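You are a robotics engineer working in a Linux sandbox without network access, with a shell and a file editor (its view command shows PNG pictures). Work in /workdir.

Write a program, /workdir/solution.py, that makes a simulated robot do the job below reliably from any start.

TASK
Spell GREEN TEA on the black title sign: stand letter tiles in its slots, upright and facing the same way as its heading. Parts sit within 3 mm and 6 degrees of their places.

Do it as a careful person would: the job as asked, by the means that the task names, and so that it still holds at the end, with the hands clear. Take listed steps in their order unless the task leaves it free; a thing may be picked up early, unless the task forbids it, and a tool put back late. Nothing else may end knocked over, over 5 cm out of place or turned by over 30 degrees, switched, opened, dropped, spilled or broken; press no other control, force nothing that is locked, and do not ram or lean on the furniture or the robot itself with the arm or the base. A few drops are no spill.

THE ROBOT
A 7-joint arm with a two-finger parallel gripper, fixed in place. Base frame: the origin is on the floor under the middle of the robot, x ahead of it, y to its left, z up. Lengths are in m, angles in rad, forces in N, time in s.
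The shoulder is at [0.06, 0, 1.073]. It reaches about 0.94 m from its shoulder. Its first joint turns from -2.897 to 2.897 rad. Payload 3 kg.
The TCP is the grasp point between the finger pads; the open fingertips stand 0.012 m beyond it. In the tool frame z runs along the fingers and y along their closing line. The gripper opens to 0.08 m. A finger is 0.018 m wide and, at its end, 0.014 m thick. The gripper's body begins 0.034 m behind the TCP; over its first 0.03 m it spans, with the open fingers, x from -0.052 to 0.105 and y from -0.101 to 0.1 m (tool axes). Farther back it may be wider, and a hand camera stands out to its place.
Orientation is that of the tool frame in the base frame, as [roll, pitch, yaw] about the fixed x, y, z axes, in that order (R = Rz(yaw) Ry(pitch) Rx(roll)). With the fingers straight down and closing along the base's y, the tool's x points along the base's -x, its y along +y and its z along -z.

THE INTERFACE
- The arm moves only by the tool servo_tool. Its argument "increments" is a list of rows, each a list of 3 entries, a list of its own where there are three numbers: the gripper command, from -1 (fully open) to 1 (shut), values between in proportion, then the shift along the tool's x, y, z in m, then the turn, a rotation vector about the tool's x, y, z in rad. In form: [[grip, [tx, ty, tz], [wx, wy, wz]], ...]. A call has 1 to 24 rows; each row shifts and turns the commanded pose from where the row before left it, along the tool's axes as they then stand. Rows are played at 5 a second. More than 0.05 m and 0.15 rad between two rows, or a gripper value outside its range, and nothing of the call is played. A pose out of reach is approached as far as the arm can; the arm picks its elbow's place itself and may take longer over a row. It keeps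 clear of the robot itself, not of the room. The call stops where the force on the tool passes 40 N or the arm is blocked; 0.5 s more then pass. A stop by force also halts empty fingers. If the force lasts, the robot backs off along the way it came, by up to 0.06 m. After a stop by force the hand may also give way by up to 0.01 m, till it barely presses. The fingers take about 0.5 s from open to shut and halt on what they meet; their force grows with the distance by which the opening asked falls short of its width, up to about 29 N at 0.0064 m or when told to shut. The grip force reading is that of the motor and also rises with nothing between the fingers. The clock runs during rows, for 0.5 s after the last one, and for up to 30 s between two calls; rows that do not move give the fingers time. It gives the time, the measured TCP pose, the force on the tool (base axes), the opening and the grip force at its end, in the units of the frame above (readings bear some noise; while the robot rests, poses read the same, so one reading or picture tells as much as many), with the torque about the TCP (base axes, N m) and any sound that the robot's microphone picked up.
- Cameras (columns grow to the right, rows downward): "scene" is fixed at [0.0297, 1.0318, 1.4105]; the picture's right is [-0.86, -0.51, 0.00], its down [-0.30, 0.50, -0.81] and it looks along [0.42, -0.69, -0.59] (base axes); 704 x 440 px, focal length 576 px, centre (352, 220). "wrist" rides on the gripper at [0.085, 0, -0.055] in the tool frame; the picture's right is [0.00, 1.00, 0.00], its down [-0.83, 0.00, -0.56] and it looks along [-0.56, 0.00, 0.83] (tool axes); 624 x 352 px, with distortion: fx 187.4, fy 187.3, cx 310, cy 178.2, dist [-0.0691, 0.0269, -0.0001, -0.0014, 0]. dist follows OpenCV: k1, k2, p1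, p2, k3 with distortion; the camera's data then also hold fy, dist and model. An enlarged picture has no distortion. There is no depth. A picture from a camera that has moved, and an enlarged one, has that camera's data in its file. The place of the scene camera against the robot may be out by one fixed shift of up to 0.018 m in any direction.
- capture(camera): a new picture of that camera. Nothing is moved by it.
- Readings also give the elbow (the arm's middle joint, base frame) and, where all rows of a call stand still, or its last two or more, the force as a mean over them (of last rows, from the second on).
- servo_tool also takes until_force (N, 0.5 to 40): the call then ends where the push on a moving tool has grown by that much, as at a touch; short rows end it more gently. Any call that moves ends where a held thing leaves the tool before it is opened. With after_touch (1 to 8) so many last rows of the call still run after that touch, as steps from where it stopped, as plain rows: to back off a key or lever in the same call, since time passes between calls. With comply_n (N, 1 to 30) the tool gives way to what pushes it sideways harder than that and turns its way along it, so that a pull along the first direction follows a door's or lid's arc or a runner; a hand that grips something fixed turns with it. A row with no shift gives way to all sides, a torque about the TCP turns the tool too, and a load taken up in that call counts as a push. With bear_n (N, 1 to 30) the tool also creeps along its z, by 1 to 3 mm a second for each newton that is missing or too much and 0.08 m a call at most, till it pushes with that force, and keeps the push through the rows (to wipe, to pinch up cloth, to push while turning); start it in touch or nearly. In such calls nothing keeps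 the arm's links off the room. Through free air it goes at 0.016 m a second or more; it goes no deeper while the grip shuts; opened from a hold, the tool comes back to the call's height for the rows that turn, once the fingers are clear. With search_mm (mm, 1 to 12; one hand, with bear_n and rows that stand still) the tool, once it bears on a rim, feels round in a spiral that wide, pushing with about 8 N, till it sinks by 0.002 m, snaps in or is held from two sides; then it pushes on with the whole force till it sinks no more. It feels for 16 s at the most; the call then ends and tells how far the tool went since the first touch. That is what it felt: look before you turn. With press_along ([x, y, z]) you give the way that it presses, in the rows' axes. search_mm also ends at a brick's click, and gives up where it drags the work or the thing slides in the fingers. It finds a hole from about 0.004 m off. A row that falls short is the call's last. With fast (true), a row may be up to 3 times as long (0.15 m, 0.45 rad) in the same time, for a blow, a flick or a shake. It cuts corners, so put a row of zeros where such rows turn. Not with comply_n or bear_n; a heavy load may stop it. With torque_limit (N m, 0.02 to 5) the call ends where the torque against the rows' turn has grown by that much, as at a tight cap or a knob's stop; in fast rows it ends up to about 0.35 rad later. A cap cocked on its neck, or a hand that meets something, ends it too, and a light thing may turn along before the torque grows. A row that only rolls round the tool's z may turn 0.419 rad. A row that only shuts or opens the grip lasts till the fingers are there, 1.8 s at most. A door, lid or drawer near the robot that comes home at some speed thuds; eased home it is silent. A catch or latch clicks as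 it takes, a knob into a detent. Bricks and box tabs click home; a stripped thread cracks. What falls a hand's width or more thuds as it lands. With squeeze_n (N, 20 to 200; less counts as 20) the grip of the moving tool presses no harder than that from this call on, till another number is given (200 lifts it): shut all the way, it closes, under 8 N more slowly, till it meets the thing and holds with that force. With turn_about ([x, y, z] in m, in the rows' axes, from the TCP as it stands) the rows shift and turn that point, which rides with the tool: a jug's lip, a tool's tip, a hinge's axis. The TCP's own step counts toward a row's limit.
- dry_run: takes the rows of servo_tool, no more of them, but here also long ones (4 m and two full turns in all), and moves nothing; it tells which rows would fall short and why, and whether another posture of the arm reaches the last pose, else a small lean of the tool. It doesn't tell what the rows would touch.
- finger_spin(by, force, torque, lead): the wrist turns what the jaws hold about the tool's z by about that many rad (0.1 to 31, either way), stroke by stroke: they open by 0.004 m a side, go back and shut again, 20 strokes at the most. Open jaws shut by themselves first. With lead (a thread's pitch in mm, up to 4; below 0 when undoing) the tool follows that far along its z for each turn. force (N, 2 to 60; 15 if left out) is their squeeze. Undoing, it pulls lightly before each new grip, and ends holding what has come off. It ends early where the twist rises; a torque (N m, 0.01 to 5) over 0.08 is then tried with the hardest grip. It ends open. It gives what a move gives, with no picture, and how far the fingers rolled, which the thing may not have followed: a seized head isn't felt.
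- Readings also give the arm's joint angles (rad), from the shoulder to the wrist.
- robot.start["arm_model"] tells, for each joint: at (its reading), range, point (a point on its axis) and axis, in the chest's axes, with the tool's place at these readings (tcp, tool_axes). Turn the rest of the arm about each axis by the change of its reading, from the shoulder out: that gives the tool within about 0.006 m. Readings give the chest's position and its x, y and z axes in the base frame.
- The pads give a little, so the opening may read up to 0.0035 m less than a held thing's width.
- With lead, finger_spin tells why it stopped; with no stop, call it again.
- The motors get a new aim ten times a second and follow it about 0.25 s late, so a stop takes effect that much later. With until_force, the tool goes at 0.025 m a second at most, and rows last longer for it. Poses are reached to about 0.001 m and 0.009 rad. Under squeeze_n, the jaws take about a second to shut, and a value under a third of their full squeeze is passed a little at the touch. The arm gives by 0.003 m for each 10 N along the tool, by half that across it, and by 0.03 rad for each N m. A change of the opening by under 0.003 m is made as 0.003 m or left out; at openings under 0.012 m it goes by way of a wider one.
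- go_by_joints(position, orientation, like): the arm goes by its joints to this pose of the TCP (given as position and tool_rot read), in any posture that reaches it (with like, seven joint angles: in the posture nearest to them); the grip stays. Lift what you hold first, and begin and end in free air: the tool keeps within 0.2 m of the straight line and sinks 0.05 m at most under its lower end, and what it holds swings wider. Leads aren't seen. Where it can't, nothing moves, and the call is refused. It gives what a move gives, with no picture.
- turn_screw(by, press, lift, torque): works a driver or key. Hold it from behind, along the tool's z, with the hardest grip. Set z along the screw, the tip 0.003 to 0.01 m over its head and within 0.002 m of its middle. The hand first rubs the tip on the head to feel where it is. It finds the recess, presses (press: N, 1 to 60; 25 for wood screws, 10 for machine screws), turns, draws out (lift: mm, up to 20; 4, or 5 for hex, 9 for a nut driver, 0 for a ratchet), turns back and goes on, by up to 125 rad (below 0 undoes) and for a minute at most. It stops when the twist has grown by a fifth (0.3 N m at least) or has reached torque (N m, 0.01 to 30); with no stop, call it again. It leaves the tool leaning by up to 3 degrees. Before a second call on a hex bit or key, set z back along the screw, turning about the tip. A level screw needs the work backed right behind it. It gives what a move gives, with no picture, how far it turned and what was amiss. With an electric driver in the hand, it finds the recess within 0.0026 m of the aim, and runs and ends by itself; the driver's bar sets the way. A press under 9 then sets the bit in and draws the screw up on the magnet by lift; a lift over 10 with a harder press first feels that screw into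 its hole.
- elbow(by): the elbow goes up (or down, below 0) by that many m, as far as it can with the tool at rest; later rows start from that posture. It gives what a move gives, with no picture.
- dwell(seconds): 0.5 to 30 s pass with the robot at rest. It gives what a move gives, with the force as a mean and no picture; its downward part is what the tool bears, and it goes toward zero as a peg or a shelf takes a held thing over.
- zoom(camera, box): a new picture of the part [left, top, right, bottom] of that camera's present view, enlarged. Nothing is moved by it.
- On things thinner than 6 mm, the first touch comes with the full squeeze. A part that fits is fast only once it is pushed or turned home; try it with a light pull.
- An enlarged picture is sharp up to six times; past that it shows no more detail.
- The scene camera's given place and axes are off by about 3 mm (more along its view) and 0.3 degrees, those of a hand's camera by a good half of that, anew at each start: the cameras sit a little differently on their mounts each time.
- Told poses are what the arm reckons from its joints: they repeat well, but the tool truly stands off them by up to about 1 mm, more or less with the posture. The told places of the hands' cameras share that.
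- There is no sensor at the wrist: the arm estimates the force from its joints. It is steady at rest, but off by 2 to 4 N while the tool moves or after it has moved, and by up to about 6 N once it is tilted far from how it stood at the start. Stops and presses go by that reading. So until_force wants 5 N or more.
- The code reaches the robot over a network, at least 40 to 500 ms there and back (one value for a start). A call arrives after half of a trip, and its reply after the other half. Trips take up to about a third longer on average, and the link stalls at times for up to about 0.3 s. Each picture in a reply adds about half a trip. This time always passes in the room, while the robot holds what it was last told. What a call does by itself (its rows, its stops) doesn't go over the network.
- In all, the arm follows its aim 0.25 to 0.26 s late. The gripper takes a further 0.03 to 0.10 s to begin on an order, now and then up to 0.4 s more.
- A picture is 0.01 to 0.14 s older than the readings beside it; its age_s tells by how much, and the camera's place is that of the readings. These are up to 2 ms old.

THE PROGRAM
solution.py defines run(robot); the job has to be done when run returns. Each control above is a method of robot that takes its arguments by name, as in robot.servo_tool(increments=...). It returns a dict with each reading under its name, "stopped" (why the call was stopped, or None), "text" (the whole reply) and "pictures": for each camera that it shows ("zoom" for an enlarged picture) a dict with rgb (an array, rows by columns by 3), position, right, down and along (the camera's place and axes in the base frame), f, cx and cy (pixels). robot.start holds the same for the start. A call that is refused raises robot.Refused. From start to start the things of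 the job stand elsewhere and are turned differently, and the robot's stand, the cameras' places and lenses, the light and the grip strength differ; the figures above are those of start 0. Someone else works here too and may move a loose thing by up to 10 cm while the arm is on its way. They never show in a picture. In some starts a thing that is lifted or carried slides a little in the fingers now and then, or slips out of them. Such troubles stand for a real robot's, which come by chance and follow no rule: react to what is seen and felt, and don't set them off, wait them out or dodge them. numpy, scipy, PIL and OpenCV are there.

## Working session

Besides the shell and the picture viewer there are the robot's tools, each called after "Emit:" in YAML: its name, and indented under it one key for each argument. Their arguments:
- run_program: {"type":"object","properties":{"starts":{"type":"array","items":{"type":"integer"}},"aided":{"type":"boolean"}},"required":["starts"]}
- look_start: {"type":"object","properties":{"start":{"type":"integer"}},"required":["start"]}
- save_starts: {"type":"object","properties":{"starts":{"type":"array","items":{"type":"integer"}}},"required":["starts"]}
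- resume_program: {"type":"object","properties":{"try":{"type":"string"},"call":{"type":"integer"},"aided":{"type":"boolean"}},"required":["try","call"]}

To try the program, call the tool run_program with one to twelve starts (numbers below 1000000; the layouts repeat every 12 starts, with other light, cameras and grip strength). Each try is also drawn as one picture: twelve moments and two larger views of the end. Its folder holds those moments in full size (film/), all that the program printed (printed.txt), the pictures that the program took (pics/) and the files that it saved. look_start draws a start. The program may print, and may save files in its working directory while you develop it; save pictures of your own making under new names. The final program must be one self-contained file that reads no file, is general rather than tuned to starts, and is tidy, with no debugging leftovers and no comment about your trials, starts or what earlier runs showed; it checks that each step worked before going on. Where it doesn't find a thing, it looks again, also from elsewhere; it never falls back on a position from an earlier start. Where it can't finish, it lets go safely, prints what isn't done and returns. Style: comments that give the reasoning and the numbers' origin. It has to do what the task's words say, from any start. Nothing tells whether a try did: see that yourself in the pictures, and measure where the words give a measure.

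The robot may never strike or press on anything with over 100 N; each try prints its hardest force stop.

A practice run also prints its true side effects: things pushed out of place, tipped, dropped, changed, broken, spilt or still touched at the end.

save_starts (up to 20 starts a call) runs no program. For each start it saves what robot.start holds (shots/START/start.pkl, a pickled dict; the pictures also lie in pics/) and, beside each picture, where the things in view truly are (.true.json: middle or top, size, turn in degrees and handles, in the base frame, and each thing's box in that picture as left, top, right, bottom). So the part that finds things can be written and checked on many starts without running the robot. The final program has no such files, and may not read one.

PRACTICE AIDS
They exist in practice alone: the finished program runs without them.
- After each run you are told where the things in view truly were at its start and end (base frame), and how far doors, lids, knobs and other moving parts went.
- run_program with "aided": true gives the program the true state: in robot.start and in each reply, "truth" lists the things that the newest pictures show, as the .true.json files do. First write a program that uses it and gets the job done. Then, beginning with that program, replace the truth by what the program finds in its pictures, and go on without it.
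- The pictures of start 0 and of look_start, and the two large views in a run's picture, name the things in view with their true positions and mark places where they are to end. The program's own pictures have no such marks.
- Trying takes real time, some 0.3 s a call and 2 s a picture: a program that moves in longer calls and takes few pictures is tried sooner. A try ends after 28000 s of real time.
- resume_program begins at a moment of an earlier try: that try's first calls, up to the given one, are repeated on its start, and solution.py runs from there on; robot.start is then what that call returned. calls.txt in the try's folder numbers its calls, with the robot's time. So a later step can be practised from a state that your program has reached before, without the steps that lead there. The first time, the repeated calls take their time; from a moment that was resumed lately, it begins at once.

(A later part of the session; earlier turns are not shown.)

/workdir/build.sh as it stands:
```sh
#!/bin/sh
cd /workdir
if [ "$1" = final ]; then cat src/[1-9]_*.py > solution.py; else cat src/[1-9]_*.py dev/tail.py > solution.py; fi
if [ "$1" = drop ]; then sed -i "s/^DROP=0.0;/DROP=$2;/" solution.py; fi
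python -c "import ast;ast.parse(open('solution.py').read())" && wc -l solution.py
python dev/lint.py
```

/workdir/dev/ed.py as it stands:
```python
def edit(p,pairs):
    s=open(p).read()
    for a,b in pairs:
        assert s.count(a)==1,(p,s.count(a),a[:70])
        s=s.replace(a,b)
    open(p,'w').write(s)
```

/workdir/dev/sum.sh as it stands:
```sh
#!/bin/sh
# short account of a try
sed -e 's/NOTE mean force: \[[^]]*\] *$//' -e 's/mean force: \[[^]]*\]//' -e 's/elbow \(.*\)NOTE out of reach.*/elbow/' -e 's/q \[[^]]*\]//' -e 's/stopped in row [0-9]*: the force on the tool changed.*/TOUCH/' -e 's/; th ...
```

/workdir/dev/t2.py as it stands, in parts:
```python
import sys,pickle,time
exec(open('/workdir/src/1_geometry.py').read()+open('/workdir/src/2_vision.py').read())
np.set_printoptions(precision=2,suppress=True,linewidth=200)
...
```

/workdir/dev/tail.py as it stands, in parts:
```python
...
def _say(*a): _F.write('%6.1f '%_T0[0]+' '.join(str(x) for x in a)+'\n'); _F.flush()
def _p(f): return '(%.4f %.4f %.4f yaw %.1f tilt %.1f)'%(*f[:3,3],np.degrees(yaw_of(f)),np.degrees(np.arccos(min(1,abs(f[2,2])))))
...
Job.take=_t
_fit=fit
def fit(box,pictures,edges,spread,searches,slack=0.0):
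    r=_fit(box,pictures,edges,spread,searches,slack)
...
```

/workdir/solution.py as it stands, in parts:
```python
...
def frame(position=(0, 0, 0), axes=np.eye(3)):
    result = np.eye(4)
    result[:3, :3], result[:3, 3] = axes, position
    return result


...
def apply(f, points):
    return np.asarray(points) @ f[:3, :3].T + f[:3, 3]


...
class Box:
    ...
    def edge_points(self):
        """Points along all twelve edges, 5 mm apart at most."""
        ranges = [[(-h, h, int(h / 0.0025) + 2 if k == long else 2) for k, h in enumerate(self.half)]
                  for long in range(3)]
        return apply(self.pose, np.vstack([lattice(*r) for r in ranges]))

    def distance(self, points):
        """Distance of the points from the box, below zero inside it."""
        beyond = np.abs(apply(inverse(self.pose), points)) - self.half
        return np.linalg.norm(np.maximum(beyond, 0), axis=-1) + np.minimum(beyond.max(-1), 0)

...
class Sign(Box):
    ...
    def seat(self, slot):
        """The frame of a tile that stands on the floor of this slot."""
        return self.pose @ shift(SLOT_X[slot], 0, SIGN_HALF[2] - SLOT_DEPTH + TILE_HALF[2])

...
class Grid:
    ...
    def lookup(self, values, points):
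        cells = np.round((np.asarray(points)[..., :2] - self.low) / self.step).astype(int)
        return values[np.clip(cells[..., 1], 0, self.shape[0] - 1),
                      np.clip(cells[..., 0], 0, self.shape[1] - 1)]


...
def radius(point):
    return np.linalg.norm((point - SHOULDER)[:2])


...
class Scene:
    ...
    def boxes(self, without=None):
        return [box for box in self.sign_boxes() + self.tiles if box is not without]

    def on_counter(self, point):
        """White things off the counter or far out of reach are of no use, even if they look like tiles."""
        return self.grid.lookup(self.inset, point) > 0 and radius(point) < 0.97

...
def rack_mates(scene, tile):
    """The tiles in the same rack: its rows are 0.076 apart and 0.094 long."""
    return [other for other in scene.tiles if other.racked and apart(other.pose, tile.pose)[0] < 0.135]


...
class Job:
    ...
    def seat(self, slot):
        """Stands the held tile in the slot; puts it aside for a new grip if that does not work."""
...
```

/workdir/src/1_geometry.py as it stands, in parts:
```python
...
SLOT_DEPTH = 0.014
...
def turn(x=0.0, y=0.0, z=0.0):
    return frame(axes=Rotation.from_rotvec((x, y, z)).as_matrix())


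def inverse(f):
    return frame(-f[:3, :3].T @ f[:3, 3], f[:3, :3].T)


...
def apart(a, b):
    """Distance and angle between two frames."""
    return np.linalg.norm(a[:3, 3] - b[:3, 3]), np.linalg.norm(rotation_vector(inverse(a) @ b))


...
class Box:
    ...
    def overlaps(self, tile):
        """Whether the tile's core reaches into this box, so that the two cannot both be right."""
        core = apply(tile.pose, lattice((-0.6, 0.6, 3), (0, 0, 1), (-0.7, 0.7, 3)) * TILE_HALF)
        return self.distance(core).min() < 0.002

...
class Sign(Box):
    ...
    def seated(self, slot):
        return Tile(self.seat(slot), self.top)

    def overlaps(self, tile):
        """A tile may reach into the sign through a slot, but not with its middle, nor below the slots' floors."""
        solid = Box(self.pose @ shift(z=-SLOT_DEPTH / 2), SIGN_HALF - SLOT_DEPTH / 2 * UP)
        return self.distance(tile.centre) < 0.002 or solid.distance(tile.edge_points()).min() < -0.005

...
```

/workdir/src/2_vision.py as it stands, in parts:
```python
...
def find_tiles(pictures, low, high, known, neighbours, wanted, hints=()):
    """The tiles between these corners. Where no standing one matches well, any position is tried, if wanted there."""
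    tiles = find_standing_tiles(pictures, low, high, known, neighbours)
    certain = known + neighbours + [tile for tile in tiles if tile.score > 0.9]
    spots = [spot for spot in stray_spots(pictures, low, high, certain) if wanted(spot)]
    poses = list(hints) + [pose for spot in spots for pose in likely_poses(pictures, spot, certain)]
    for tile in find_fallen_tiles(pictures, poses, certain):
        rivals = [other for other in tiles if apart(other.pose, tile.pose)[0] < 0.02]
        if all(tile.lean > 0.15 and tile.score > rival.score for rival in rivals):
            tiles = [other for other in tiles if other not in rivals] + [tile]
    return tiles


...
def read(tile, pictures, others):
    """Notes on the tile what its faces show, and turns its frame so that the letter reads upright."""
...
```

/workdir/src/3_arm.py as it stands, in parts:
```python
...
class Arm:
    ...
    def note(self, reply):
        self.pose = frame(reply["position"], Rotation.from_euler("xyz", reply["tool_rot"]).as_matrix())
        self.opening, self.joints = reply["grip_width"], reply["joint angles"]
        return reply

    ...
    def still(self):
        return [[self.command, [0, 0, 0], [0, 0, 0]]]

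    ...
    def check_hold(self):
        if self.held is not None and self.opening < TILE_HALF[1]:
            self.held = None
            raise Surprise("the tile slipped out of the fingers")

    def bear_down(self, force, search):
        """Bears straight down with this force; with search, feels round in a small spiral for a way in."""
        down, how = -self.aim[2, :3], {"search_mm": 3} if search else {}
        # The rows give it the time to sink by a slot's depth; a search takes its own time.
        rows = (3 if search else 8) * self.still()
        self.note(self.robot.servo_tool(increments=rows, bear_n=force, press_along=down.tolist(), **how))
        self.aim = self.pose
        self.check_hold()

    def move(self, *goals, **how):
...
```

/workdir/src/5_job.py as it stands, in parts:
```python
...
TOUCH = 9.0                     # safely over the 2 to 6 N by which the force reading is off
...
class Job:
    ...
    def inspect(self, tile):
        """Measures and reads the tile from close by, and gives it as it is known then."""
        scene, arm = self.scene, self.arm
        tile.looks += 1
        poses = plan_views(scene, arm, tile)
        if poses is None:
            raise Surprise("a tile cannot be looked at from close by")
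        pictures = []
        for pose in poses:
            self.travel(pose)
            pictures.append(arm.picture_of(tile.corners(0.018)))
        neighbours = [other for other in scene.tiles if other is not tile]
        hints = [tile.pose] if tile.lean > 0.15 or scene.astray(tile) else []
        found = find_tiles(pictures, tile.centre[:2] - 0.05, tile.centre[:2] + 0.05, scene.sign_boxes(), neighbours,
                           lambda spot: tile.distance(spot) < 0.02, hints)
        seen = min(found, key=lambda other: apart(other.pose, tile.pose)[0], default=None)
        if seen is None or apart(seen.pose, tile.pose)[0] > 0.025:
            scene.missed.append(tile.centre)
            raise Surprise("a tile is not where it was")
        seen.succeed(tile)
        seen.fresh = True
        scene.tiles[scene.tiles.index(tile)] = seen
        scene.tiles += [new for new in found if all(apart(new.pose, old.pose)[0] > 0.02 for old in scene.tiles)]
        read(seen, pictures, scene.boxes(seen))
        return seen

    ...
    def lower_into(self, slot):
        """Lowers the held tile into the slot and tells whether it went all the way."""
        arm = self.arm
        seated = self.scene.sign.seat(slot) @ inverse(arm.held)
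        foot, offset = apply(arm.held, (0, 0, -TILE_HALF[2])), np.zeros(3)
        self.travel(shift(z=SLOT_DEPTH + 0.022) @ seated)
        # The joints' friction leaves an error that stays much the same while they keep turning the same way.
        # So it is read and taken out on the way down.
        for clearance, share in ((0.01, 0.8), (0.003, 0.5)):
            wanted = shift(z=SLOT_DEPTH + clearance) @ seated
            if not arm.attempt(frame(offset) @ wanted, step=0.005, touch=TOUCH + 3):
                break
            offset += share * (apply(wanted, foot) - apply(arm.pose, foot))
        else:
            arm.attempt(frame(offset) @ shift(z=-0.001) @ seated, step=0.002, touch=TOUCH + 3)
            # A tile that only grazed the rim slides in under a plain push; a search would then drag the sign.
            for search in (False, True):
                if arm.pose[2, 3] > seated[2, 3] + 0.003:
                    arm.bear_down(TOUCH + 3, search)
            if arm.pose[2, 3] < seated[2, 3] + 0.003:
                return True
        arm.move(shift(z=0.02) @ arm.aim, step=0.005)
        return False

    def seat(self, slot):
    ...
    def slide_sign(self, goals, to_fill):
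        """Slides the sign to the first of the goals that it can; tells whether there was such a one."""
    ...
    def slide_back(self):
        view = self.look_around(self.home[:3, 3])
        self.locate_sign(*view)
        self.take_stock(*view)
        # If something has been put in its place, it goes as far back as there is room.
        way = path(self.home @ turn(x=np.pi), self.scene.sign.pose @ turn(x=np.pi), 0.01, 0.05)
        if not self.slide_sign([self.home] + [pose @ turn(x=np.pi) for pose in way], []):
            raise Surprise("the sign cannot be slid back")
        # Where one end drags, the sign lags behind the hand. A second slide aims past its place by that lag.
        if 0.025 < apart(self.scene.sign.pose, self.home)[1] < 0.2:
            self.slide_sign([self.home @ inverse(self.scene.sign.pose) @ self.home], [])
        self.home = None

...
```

```bash
cd /workdir && cat > /tmp/e4.py <<'EOF'
exec(open('dev/ed.py').read())
edit('src/3_arm.py',[
('''        """Bears straight down with this force; with search, feels round in a small spiral for a way in."""
        down, how = -self.aim[2, :3], {"search_mm": 3} if search else {}
        # The rows give it the time to sink by a slot's depth; a search takes its own time.
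        rows = (3 if search else 8) * self.still()
        self.note(self.robot.servo_tool(increments=rows, bear_n=force, press_along=down.tolist(), **how))
        self.aim = self.pose
        self.check_hold()
''','''        """Bears straight down with this force and tells how far it sank. A search feels round for a way in."""
        down, height, how = -self.aim[2, :3], self.pose[2, 3], {"search_mm": 3} if search else {}
        # The rows give it the time to sink; a search takes its own time.
        rows = (3 if search else 8) * self.still()
        self.note(self.robot.servo_tool(increments=rows, bear_n=force, press_along=down.tolist(), **how))
        self.aim = self.pose
        self.check_hold()
        return height - self.pose[2, 3]
'''),
])
edit('src/5_job.py',[
('''            # A tile that only grazed the rim slides in under a plain push; a search would then drag the sign.
            for search in (False, True):
                if arm.pose[2, 3] > seated[2, 3] + 0.003:
                    arm.bear_down(TOUCH + 3, search)
            if arm.pose[2, 3] < seated[2, 3] + 0.003:
                return True
''','''            # A tile that only grazed the rim slides in under a plain push; a search would then drag the sign.
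            deep_enough, sunk = seated[2, 3] + 0.003, SLOT_DEPTH
            while arm.pose[2, 3] > deep_enough and sunk > 0.002:
                sunk = arm.bear_down(TOUCH + 3, search=False)
            if arm.pose[2, 3] > deep_enough:
                arm.bear_down(TOUCH + 3, search=True)
            if arm.pose[2, 3] < deep_enough:
                return True
'''),
('''        # Where one end drags, the sign lags behind the hand. A second slide aims past its place by that lag.
        if 0.025 < apart(self.scene.sign.pose, self.home)[1] < 0.2:
            self.slide_sign([self.home @ inverse(self.scene.sign.pose) @ self.home], [])
''','''        # Where one end drags, the sign lags behind the hand by up to a sixth of its turn.
        if apart(self.scene.sign.pose, self.home)[1] > 0.025:
            self.slide_sign([self.home], [])
'''),
('''        scene.tiles[scene.tiles.index(tile)] = seen
''','''        # Whatever else was thought to be in that very place was this tile, made out wrongly from afar.
        scene.tiles = [other for other in neighbours if not seen.overlaps(other)] + [seen]
'''),
])
edit('src/2_vision.py',[
("        rivals = [other for other in tiles if apart(other.pose, tile.pose)[0] < 0.02]\n",
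 "        rivals = [other for other in tiles if apart(other.pose, tile.pose)[0] < 0.02 or other.overlaps(tile)]\n"),
])
EOF
python /tmp/e4.py && ./build.sh final && grep -n 'neighbours\|scene.tiles' src/5_job.py | head -30; grep -A14 '158.2 > take_stock\|> take_stock' runs/021_start48/trace.txt | sed -n '16,34p' | cut -c1-130
```

```text
1773 solution.py
56:        """Opens just enough to clear the neighbours, and backs off along the fingers."""
130:        neighbours = [other for other in scene.tiles if other is not tile]
132:        found = find_tiles(pictures, tile.centre[:2] - 0.05, tile.centre[:2] + 0.05, scene.sign_boxes(), neighbours,
141:        scene.tiles = [other for other in neighbours if not seen.overlaps(other)] + [seen]
142:        scene.tiles += [new for new in found if all(apart(new.pose, old.pose)[0] > 0.02 for old in scene.tiles)]
201:        self.scene.tiles.remove(tile)
223:        self.scene.tiles.append(tile)
347:        tiles = [tile for tile in scene.tiles if not scene.astray(tile) and tile.moves < MOST_MOVES
410:            for tile in scene.tiles:
439:            for tile in scene.tiles:
--
 158.2 > take_stock [Pic Pic Pic] [0.28733748 0.2311806 ] [0.88733748 0.8311806 ]
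 158.2 < take_stock  
           Tile[T 0.97 (0.2663 0.6811 0.8341 yaw -51.0 tilt 0.0) up [-0. -0.  1.] rim 0.816 sc 1.00]
           Tile[A 0.92 (0.7212 0.1517 0.8281 yaw 123.9 tilt 0.0) up [-0. -0.  1.] rim 0.800 sc 1.00]
           Tile[N 0.93 (0.7430 0.1951 0.8349 yaw -48.5 tilt 0.0) up [ 0. -0.  1.] rim 0.816 sc 0.98]
           Tile[M 0.85 (0.3274 0.6066 0.8325 yaw -53.0 tilt 0.0) up [ 0. -0.  1.] rim 0.816 sc 1.00]
           Tile[S 0.95 (0.3256 0.7293 0.8335 yaw -50.0 tilt 0.0) up [-0. -0.  1.] rim 0.816 sc 1.00]
           Tile[L 0.96 (0.7675 0.2813 0.8356 yaw -48.6 tilt 0.0) up [ 0. -0.  1.] rim 0.816 sc 1.00]
           Tile[E 0.85 (0.7357 0.3166 0.8364 yaw -47.8 tilt 0.0) up [ 0. -0.  1.] rim 0.816 sc 0.99]
           Tile[L 0.79 (0.3857 0.6547 0.8365 yaw -50.4 tilt 0.0) up [-0. -0.  1.] rim 0.816 sc 0.97]
           Tile[E 0.91 (0.2967 0.6436 0.8334 yaw -51.0 tilt 0.0) up [-0. -0.  1.] rim 0.816 sc 0.84]
           Tile[None 0.00 (0.2945 0.6476 0.8540 yaw -18.9 tilt 90.0) up [-1. -0. -0.] rim 0.800 sc 0.98]
           Tile[K 0.94 (0.7103 0.2306 0.8372 yaw -49.5 tilt 2.5) up [ 0.04 -0.02  1.  ] rim 0.800 sc 0.96]
 158.2 > slide_sign [7] []
 158.2 > measure_sign (0.5525 0.4900 0.9513 yaw -73.1 tilt 0.1) 0.0000
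--
 514.4 > take_stock [10] [-0.40324102 -0.67336862] [1.18111024 1.12374723]
 514.4 < take_stock  
```

```bash
cd /workdir && python - <<'EOF'
s=open('dev/tail.py').read()
s=s.replace("_fit=fit\n",'''FOOL=0; _LEFT={'seat':2,'inspect':2,'take':2,'slide_sign':1}
def _jolt(c):
    g=_RNG[0]; a=g.uniform(0,6.28); d=g.uniform(0.015,0.1)
    return frame(c+d*np.array([np.cos(a),np.sin(a),0]))@turn(z=g.uniform(-0.3,0.3))@frame(-c)
def _fool(name):
    fn=getattr(Job,name)
    def w(self,*a):
        sc=self.scene; a=list(a)
        if FOOL and _LEFT[name] and _RNG[0].random()<0.4:
            if name in ('seat','slide_sign'):
                for _ in range(200):
                    J=_jolt(sc.sign.centre); S=Sign(J@sc.sign.pose); P=S.edge_points()
                    if sc.grid.lookup(sc.room,P).min()>0.01 and min(t.distance(P).min() for t in sc.tiles)>0.01 and sc.on_counter(S.centre) and (name!='seat' or radius(S.seat(a[0])[:3,3])<0.8):
                        _say('! FOOL',name,_p(sc.sign.pose),_p(S.pose)); sc.sign=S; _LEFT[name]-=1; break
            elif not a[0].racked or name=='inspect':
                t=a[0]; group=rack_mates(sc,t) if t.racked else [t]
                for _ in range(200):
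                    J=_jolt(t.centre); c=apply(J,t.centre)
                    if radius(c)<0.79 and sc.on_counter(c) and (t.racked or sc.grid.lookup(sc.room,c)>0.03) and min(b.distance(c) for b in sc.boxes() if b not in group)>0.04:
                        _say('! FOOL',name,_p(t.pose),_p(J@t.pose)); _LEFT[name]-=1
                        for m in group: m.pose=J@m.pose
                        if name=='take': a[1]=a[1]._replace(tool=J@a[1].tool)
                        break
        return fn(self,*a)
    setattr(Job,name,w)
for _n in _LEFT: _fool(_n)
_fit=fit
''')
open('dev/tail.py','w').write(s)
b=open('build.sh').read()
b=b.replace('python -c "import ast','if [ "$1" = fool ]; then sed -i "s/^FOOL=0;/FOOL=1;/" solution.py; fi\npython -c "import ast')
open('build.sh','w').write(b)
EOF
sed -i 's/(DROP|/(DROP|FOOL|/' dev/sum.sh; ./build.sh fool
```

```text
1887 solution.py
unknown attribute __name__ 1877
unknown attribute __dict__ 1827
unknown attribute _replace 1869
```

Emit:
run_program:
  starts: [1,3,5,7,11]
  aided: true

```text
start 1: the program ran to its end; ended at 596 s after 332 calls; force stops 0; side effects: none; picture: runs/022_start1/film.png
truly, at the start (base frame, m): title sign middle [0.576, 0.485, 0.818], turned 98.0 degrees; letter g tile middle [0.771, 0.242, 0.829], turned -19.0 degrees; letter r tile middle [0.288, 0.697, 0.836], turned -42.0 degrees; letter e tile middle [0.237, 0.641, 0.836], turned -42.0 degrees; letter e tile middle [0.323, 0.665, 0.836], turned -42.0 degrees; letter n tile middle [0.716, 0.142, 0.836], turned -32.0 degrees; letter t tile middle [0.202, 0.672, 0.836], turned -42.0 degrees; letter e tile middle [0.713, 0.277, 0.829], turned -32.0 degrees; letter a tile middle [0.637, 0.192, 0.836], turned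 -32.0 degrees; letter m tile middle [0.272, 0.609, 0.836], turned -42.0 degrees; oak letter rack middle [0.263, 0.669, 0.808], turned -42.0 degrees
truly, at the end (base frame, m): title sign middle [0.575, 0.485, 0.818], turned 98.0 degrees; letter g tile middle [0.597, 0.33, 0.851], turned 98.0 degrees; letter r tile middle [0.592, 0.371, 0.851], turned 99.0 degrees; letter e tile middle [0.558, 0.599, 0.851], turned 98.0 degrees; letter e tile middle [0.585, 0.413, 0.851], turned 98.0 degrees; letter n tile middle [0.573, 0.496, 0.851], turned 98.0 degrees; letter t tile middle [0.564, 0.557, 0.851], turned 98.0 degrees; letter e tile middle [0.579, 0.455, 0.851], turned 98.0 degrees; letter a tile middle [0.552, 0.641, 0.851], turned 98.0 degrees; letter m tile middle [0.272, 0.609, 0.836], turned -42.0 degrees; oak letter rack middle [0.263, 0.669, 0.808], turned -42.0 degrees
Looking again: a tile is not where it was.
Looking again: a tile is not where it was.
Looking again: the sign is not where it was.
GREEN TEA stands on the sign.
clock 596 cpu 36 calls 428

start 3: the program ran to its end; ended at 659 s after 381 calls; force stops 0; side effects: none; picture: runs/022_start3/film.png
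truly, at the start (base frame, m): title sign middle [0.554, 0.555, 0.818], turned 77.0 degrees; letter g tile middle [0.787, 0.29, 0.836], turned -36.0 degrees; letter r tile middle [0.363, 0.701, 0.836], turned -54.0 degrees; letter e tile middle [0.302, 0.656, 0.836], turned -54.0 degrees; letter e tile middle [0.391, 0.663, 0.836], turned -54.0 degrees; letter n tile middle [0.785, 0.093, 0.829], turned -13.0 degrees; letter t tile middle [0.205, 0.672, 0.829], turned 129.0 degrees; letter e tile middle [0.711, 0.346, 0.836], turned -36.0 degrees; letter a tile middle [0.666, 0.284, 0.836], turned -36.0 degrees; letter m tile middle [0.33, 0.618, 0.836], turned -54.0 degrees; oak letter rack middle [0.333, 0.678, 0.808], turned -54.0 degrees; letter s tile middle [0.336, 0.739, 0.836], turned -54.0 degrees
truly, at the end (base frame, m): title sign middle [0.552, 0.555, 0.818], turned 77.0 degrees; letter g tile middle [0.517, 0.403, 0.851], turned 77.0 degrees; letter r tile middle [0.526, 0.443, 0.851], turned 77.0 degrees; letter e tile middle [0.578, 0.668, 0.851], turned 77.0 degrees; letter e tile middle [0.536, 0.484, 0.851], turned 77.0 degrees; letter n tile middle [0.555, 0.567, 0.851], turned 77.0 degrees; letter t tile middle [0.569, 0.627, 0.851], turned 77.0 degrees; letter e tile middle [0.546, 0.526, 0.851], turned 77.0 degrees; letter a tile middle [0.587, 0.709, 0.851], turned 77.0 degrees; letter m tile middle [0.328, 0.617, 0.836], turned -54.0 degrees; oak letter rack middle [0.33, 0.677, 0.808], turned -54.0 degrees
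Looking again: the sign is not where it was.
Looking again: a tile is not where it was.
Looking again: a tile is not where it was.
Looking again: the fingers did not close on what they should.
GREEN TEA stands on the sign.
clock 658 cpu 37 calls 489

start 5: the program ran to its end; ended at 642 s after 414 calls; force stops 0; side effects: none; picture: runs/022_start5/film.png
truly, at the start (base frame, m): title sign middle [0.521, 0.442, 0.818], turned 44.0 degrees; letter g tile middle [0.781, 0.064, 0.836], turned -49.0 degrees; letter r tile middle [0.396, 0.501, 0.836], turned -47.0 degrees; letter e tile middle [0.275, 0.467, 0.829], turned 134.0 degrees; letter e tile middle [0.428, 0.467, 0.836], turned -47.0 degrees; letter n tile middle [0.723, 0.014, 0.836], turned -49.0 degrees; letter t tile middle [0.318, 0.422, 0.829], turned -46.0 degrees; letter e tile middle [0.819, 0.122, 0.829], turned -78.0 degrees; letter a tile middle [0.662, 0.085, 0.836], turned -49.0 degrees; letter k tile middle [0.693, 0.05, 0.836], turned -49.0 degrees; walnut letter rack middle [0.722, 0.075, 0.808], turned -49.0 degrees; letter l tile middle [0.75, 0.099, 0.836], turned -49.0 degrees
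truly, at the end (base frame, m): title sign middle [0.521, 0.444, 0.818], turned 43.0 degrees; letter g tile middle [0.406, 0.336, 0.851], turned 43.0 degrees; letter r tile middle [0.437, 0.366, 0.851], turned 43.0 degrees; letter e tile middle [0.605, 0.523, 0.851], turned 43.0 degrees; letter e tile middle [0.498, 0.423, 0.851], turned 44.0 degrees; letter n tile middle [0.529, 0.452, 0.851], turned 43.0 degrees; letter t tile middle [0.574, 0.493, 0.851], turned 43.0 degrees; letter e tile middle [0.467, 0.394, 0.851], turned 43.0 degrees; letter a tile middle [0.636, 0.551, 0.851], turned 42.0 degrees; letter m tile middle [0.372, 0.415, 0.836], turned -47.0 degrees; letter s tile middle [0.364, 0.536, 0.836], turned -47.0 degrees; oak letter rack middle [0.368, 0.476, 0.808], turned -47.0 degrees; bottle cap middle [0.39, 0.692, 0.916], turned -35.0 degrees; bitters bottle middle [0.39, 0.692, 0.865], turned -35.0 degrees
Looking again: the sign is not where it was.
Looking again: a tile is not where it was.
Looking again: a tile is not where it was.
Looking again: the sign is not where it was.
Looking again: the sign is not where it was.
GREEN TEA stands on the sign.
clock 642 cpu 56 calls 533

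start 7: the program ran to its end; ended at 797 s after 474 calls; force stops 0; side effects: none; picture: runs/022_start7/film.png
truly, at the start (base frame, m): title sign middle [0.504, 0.534, 0.818], turned -159.0 degrees; letter g tile middle [0.77, 0.249, 0.829], turned 129.0 degrees; letter r tile middle [0.153, 0.648, 0.829], turned -83.0 degrees; letter e tile middle [0.24, 0.621, 0.836], turned -67.0 degrees; letter e tile middle [0.328, 0.607, 0.836], turned -67.0 degrees; letter n tile middle [0.706, 0.152, 0.836], turned -45.0 degrees; letter t tile middle [0.222, 0.664, 0.836], turned -67.0 degrees; letter e tile middle [0.717, 0.3, 0.829], turned 140.0 degrees; letter a tile middle [0.593, 0.323, 0.829], turned 148.0 degrees; letter m tile middle [0.258, 0.578, 0.836], turned -67.0 degrees
truly, at the end (base frame, m): title sign middle [0.503, 0.537, 0.818], turned -160.0 degrees; letter g tile middle [0.651, 0.591, 0.851], turned -160.0 degrees; letter r tile middle [0.612, 0.577, 0.851], turned -160.0 degrees; letter e tile middle [0.572, 0.562, 0.851], turned -160.0 degrees; letter e tile middle [0.532, 0.548, 0.851], turned -160.0 degrees; letter n tile middle [0.493, 0.534, 0.851], turned -160.0 degrees; letter t tile middle [0.435, 0.512, 0.851], turned -160.0 degrees; letter e tile middle [0.396, 0.497, 0.851], turned -160.0 degrees; letter a tile middle [0.356, 0.483, 0.851], turned -160.0 degrees; letter k tile middle [0.675, 0.187, 0.836], turned -45.0 degrees; letter l tile middle [0.729, 0.241, 0.836], turned -45.0 degrees; walnut letter rack middle [0.701, 0.213, 0.808], turned -45.0 degrees; letter m tile middle [0.257, 0.577, 0.836], turned -68.0 degrees
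truly, parts that move: middle toy truck wheel turns from 0 (shut) to 360 (open) degrees: -0 at the start, -0 to -0 on the way, -0 at the end
Looking again: the fingers did not close on what they should.
Looking again: the fingers did not close on what they should.
Looking again: a tile is not where it was.
Looking again: the sign is not where it was.
Looking again: the tile slipped out of the fingers.
Looking again: the sign is not where it was.
GREEN TEA stands on the sign.
clock 797 cpu 65 calls 610

start 11: the program ran to its end; ended at 344 s after 224 calls; force stops 0; side effects: none; picture: runs/022_start11/film.png
truly, at the start (base frame, m): title sign middle [0.609, 0.467, 0.818], turned -88.0 degrees; letter g tile middle [0.84, 0.113, 0.836], turned -51.0 degrees; letter r tile middle [0.348, 0.568, 0.836], turned -45.0 degrees; letter e tile middle [0.294, 0.514, 0.836], turned -45.0 degrees; letter e tile middle [0.255, 0.613, 0.829], turned -148.0 degrees; letter n tile middle [0.781, 0.065, 0.836], turned -51.0 degrees; letter t tile middle [0.261, 0.547, 0.836], turned -45.0 degrees; letter e tile middle [0.78, 0.185, 0.836], turned -51.0 degrees; letter a tile middle [0.721, 0.137, 0.836], turned -51.0 degrees; letter m tile middle [0.327, 0.481, 0.836], turned -45.0 degrees; letter s tile middle [0.315, 0.601, 0.836], turned -45.0 degrees; oak letter rack middle [0.321, 0.541, 0.808], turned -45.0 degrees; bottle cap middle [0.39, 0.763, 0.916], turned -35.0 degrees; bitters bottle middle [0.39, 0.763, 0.865], turned -35.0 degrees
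truly, at the end (base frame, m): title sign middle [0.603, 0.461, 0.818], turned -88.0 degrees; letter g tile middle [0.6, 0.576, 0.851], turned -88.0 degrees; letter r tile middle [0.453, 0.4, 0.829], turned -45.0 degrees; letter e tile middle [0.294, 0.514, 0.836], turned -45.0 degrees; letter e tile middle [0.255, 0.613, 0.829], turned -148.0 degrees; letter n tile middle [0.781, 0.065, 0.836], turned -51.0 degrees; letter t tile middle [0.261, 0.547, 0.836], turned -45.0 degrees; letter e tile middle [0.78, 0.185, 0.836], turned -51.0 degrees; letter a tile middle [0.721, 0.137, 0.836], turned -51.0 degrees; letter m tile middle [0.327, 0.481, 0.836], turned -45.0 degrees; letter k tile middle [0.751, 0.101, 0.836], turned -51.0 degrees
Looking again: the sign is not where it was.
Looking again: the sign is not where it was.
Looking again: the arm was stopped on its way.
Looking again: the arm was stopped on its way.
Looking again: the arm was stopped on its way.
Looking again: the arm was stopped on its way.
Looking again: the arm was stopped on its way.
Looking again: the arm was stopped on its way.
Looking again: the arm was stopped on its way.
Looking again: the arm was stopped on its way.
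Looking again: the arm was stopped on its way.
Looking again: the arm was stopped on its way.
Looking again: the arm was stopped on its way.
While leaving: the arm was stopped on its way.
Not done: no tile in slot 1 (G), slot 2 (R), slot 3 (E), slot 4 (E), slot 5 (N), slot 6 (T), slot 7 (E), slot 8 (A)
clock 344 cpu 35 calls 304
```

```bash
cd /workdir && grep -E 'FOOL|locate_sign  |measure_sign  |fit Sign|> lower|> take|! [a-z_]* the|> slide|> put|> set' runs/022_start11/trace.txt | cut -c1-170 | head -44; grep -m1 -B9 -A8 'arm was stopped' runs/022_start11/trace.txt | cut -c1-330
```

```text
  22.9 < locate_sign  (0.6091 0.4708 0.8166 yaw -88.1 tilt 0.1)set()
  22.9 > take_stock [8] [-0.51648124 -0.4745625 ] [1.06614833 1.0063641 ]
  22.9 ! FOOL slide_sign (0.6091 0.4708 0.8166 yaw -88.1 tilt 0.1) (0.5824 0.4142 0.8166 yaw -103.5 tilt 0.1)
  22.9 > slide_sign [1001] [0 1]
  38.7    fit Sign 0.08
  38.7 ! measure_sign the sign is not where it was
  38.7 ! slide_sign the sign is not where it was
  65.2 < locate_sign  (0.6092 0.4706 0.8169 yaw -88.1 tilt 0.0)set()
  65.2 > take_stock [9] [-0.52784135 -0.56704243] [1.11576873 1.05656837]
  65.2 > slide_sign [1057] [0 1]
  86.8    fit Sign 0.94
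  86.8 < measure_sign  (0.6080 0.4706 0.8162 yaw -88.0 tilt 0.1)
 109.7 < locate_sign  (0.5689 0.4307 0.8171 yaw -88.0 tilt 0.0)set()
 117.4 > take Tile[G 0.91 (0.8375 0.1148 0.8349 yaw -50.9 tilt 0.0) up [ 0. -0.  1.] rim 0.816 sc 1.00] Grip[c 0.00 (0.8375 0.1148 0.8529 yaw -50.9 tilt 0.0) open 0.034 s
 126.4 ! FOOL seat (0.5689 0.4307 0.8171 yaw -88.0 tilt 0.0) (0.5676 0.3862 0.8171 yaw -93.3 tilt 0.0)
 132.7    fit Sign 0.87
 132.7 < measure_sign  (0.5703 0.3890 0.8163 yaw -87.9 tilt 0.1)
 132.7 > lower_into 0
 155.6 > take Tile[R 0.90 (0.3460 0.5702 0.8350 yaw -42.4 tilt 0.0) up [ 0. -0.  1.] rim 0.816 sc 1.00] Grip[c 0.00 (0.3460 0.5702 0.8530 yaw -42.4 tilt 0.0) open 0.034 s
 164.6 ! FOOL seat (0.5703 0.3890 0.8163 yaw -87.9 tilt 0.1) (0.5345 0.4153 0.8163 yaw -72.4 tilt 0.1)
 169.4    fit Sign 0.00
 169.4 ! measure_sign the sign is not where it was
 169.4 ! seat the sign is not where it was
 169.4 ! work_on the sign is not where it was
 178.1 < locate_sign  (0.5686 0.4307 0.8175 yaw -87.9 tilt 0.1)set()
 183.8    fit Sign 0.66
 183.8 < measure_sign  (0.5687 0.4311 0.8157 yaw -87.9 tilt 0.1)
 183.8 > lower_into 1
 186.4 ! lower_into the arm was stopped on its way
 186.4 ! seat the arm was stopped on its way
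 189.5 ! look_around the arm was stopped on its way
 196.7 < locate_sign  (0.5689 0.4309 0.8173 yaw -87.9 tilt 0.1)set()
 202.2    fit Sign 0.70
 202.2 < measure_sign  (0.5686 0.4311 0.8164 yaw -87.9 tilt 0.1)
 202.2 > lower_into 1
 204.7 ! lower_into the arm was stopped on its way
 204.7 ! seat the arm was stopped on its way
 207.8 ! look_around the arm was stopped on its way
 216.9 < locate_sign  (0.5690 0.4308 0.8173 yaw -88.0 tilt 0.1)set()
 222.4    fit Sign 0.67
 222.4 < measure_sign  (0.5686 0.4312 0.8163 yaw -87.9 tilt 0.1)
 222.4 > lower_into 1
 224.9 ! lower_into the arm was stopped on its way
 224.9 ! seat the arm was stopped on its way
 183.8       #111 zoom {'camera': 'wrist', 'box': [198, 66, 309, 206]}
 183.8    fit Sign 0.66
 183.8 < measure_sign  (0.5687 0.4311 0.8157 yaw -87.9 tilt 0.1)
 183.8 > measure_held
 183.8       #112 zoom {'camera': 'wrist', 'box': [262, 159, 350, 321]}
 183.8    fit Tile 1.00
 183.8 < measure_held True [ 1.06  1.21 17.77] [-0.18  0.56 -0.12]
 183.8 > lower_into 1
 186.4       #113 6 [0.5674, 0.548, 0.9239] F [-4.8, -4.0, 34.9] w 0.0139 q [0.9, 0.78, -0.1, 1.3, 0.1, 1.05, -0.83]  
 186.4 ! lower_into the arm was stopped on its way
 186.4 ! seat the arm was stopped on its way
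 186.4 > look_around [0.56865702 0.43109386 0.81570855]
 189.5       #114 12 [0.4596, 0.5079, 1.0789] F [-0.7, -0.6, 1.9] w 0.0139 q [1.17, 0.31, -0.31, 1.64, 0.09, 1.21, 0.35]  NOTE mean force: [-0.67, -0.79, 1.84]
 189.5 ! look_around the arm was stopped on its way
 189.5 > look_around [0.56865702 0.43109386 0.81570855]
 190.9       #115 4 [0.4599, 0.508, 1.1001] F [-1.6, 1.9, 0.3] w 0.0139 q [1.16, 0.3, -0.3, 1.61, 0.1, 1.25, 0.34]  NOTE mean force: [-1.41, 1.52, 0.41]
 190.9       #116 zoom {'camera': 'wrist', 'box': [110, 0, 510, 225]}
 193.3       #117 7 [0.485, 0.3597, 1.0995] F [-1.7, 0.2, 1.6] w 0.0139 q [1.05, 0.01, -0.35, 1.98, 0.0, 1.15, -0.0]  NOTE mean force: [-1.46, -0.52, 1.09]
```

View /workdir/runs/022_start11/film.png

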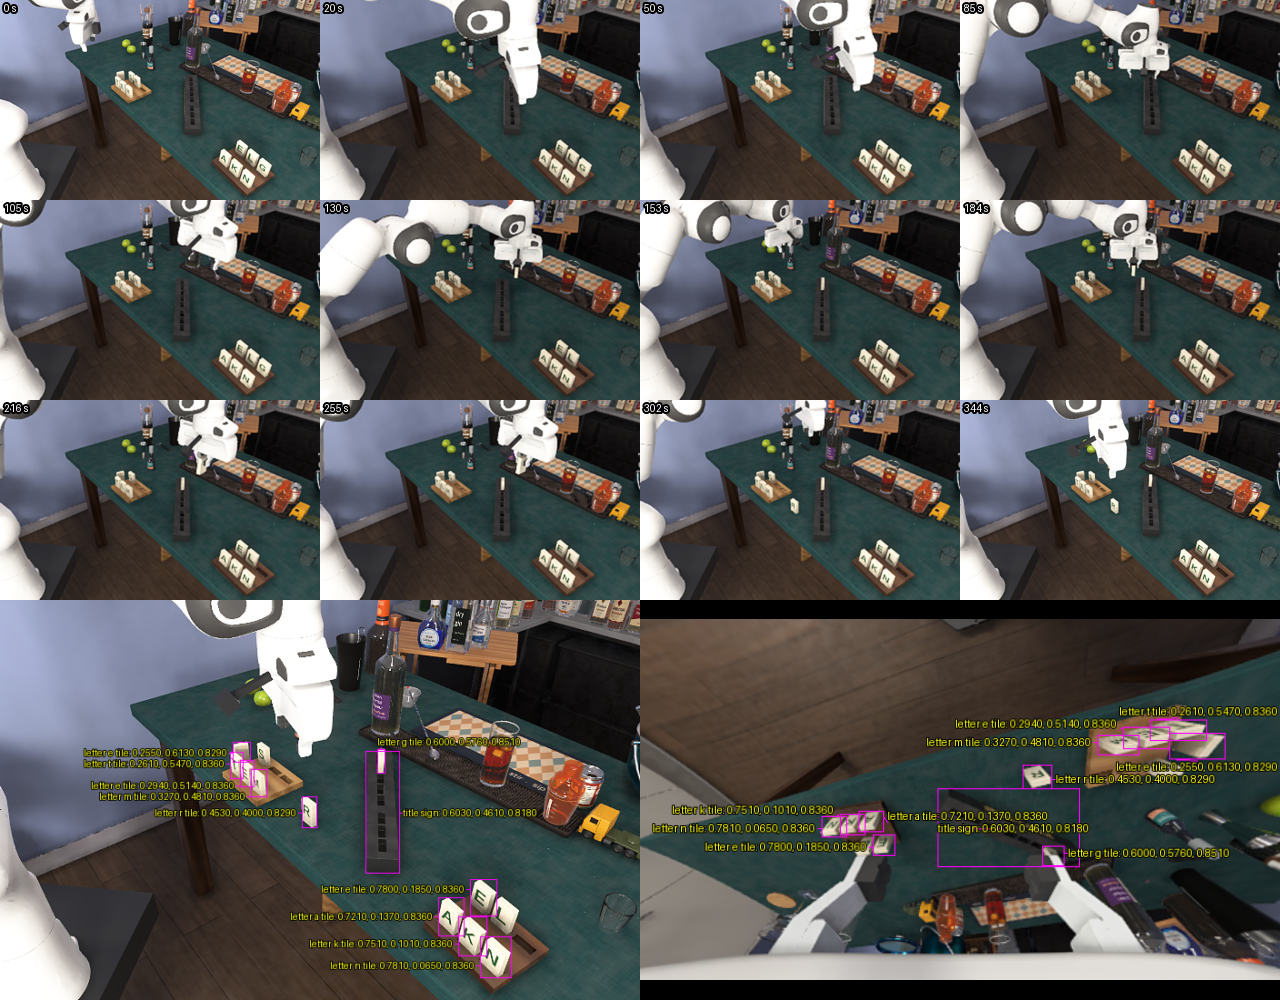

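```bash
cd /workdir && python - <<'EOF'
import re,glob,numpy as np
D=[]
for f in sorted(glob.glob('runs/01[6-9]*/trace.txt')+glob.glob('runs/02[01]*/trace.txt')):
    last=None; share=None
    for l in open(f):
        m=re.search(r'fit Sign ([\d.]+)',l)
        if m: share=float(m.group(1))
        m=re.search(r'< (locate|measure)_sign +\((\S+) (\S+) (\S+) yaw (\S+) tilt (\S+)\)',l)
        if not m: continue
        v=np.array(m.groups()[1:5],float)
        if m.group(1)=='measure' and last is not None:
            D.append((last[0]=='locate',1000*np.linalg.norm(v[:2]-last[1][:2]),abs((v[3]-last[1][3]+180)%360-180),share))
        last=(m.group(1),v)
D=np.array(D)
for k in (1,0): print('after','wide' if k else 'close',(D[:,0]==k).sum(),np.percentile(D[D[:,0]==k,1:],[0,1,50,95,99,100],axis=0).round(2).T.tolist())
EOF
```

```text
after wide 199 [[0.1, 0.2, 1.46, 5.49, 6.69, 8.84], [0.0, 0.0, 0.1, 0.2, 0.3, 0.4], [0.8, 0.88, 0.98, 1.0, 1.0, 1.0]]
after close 193 [[0.0, 0.0, 0.36, 4.77, 6.23, 6.51], [0.0, 0.0, 0.1, 0.24, 0.8, 1.0], [0.76, 0.8, 0.99, 1.0, 1.0, 1.0]]
```

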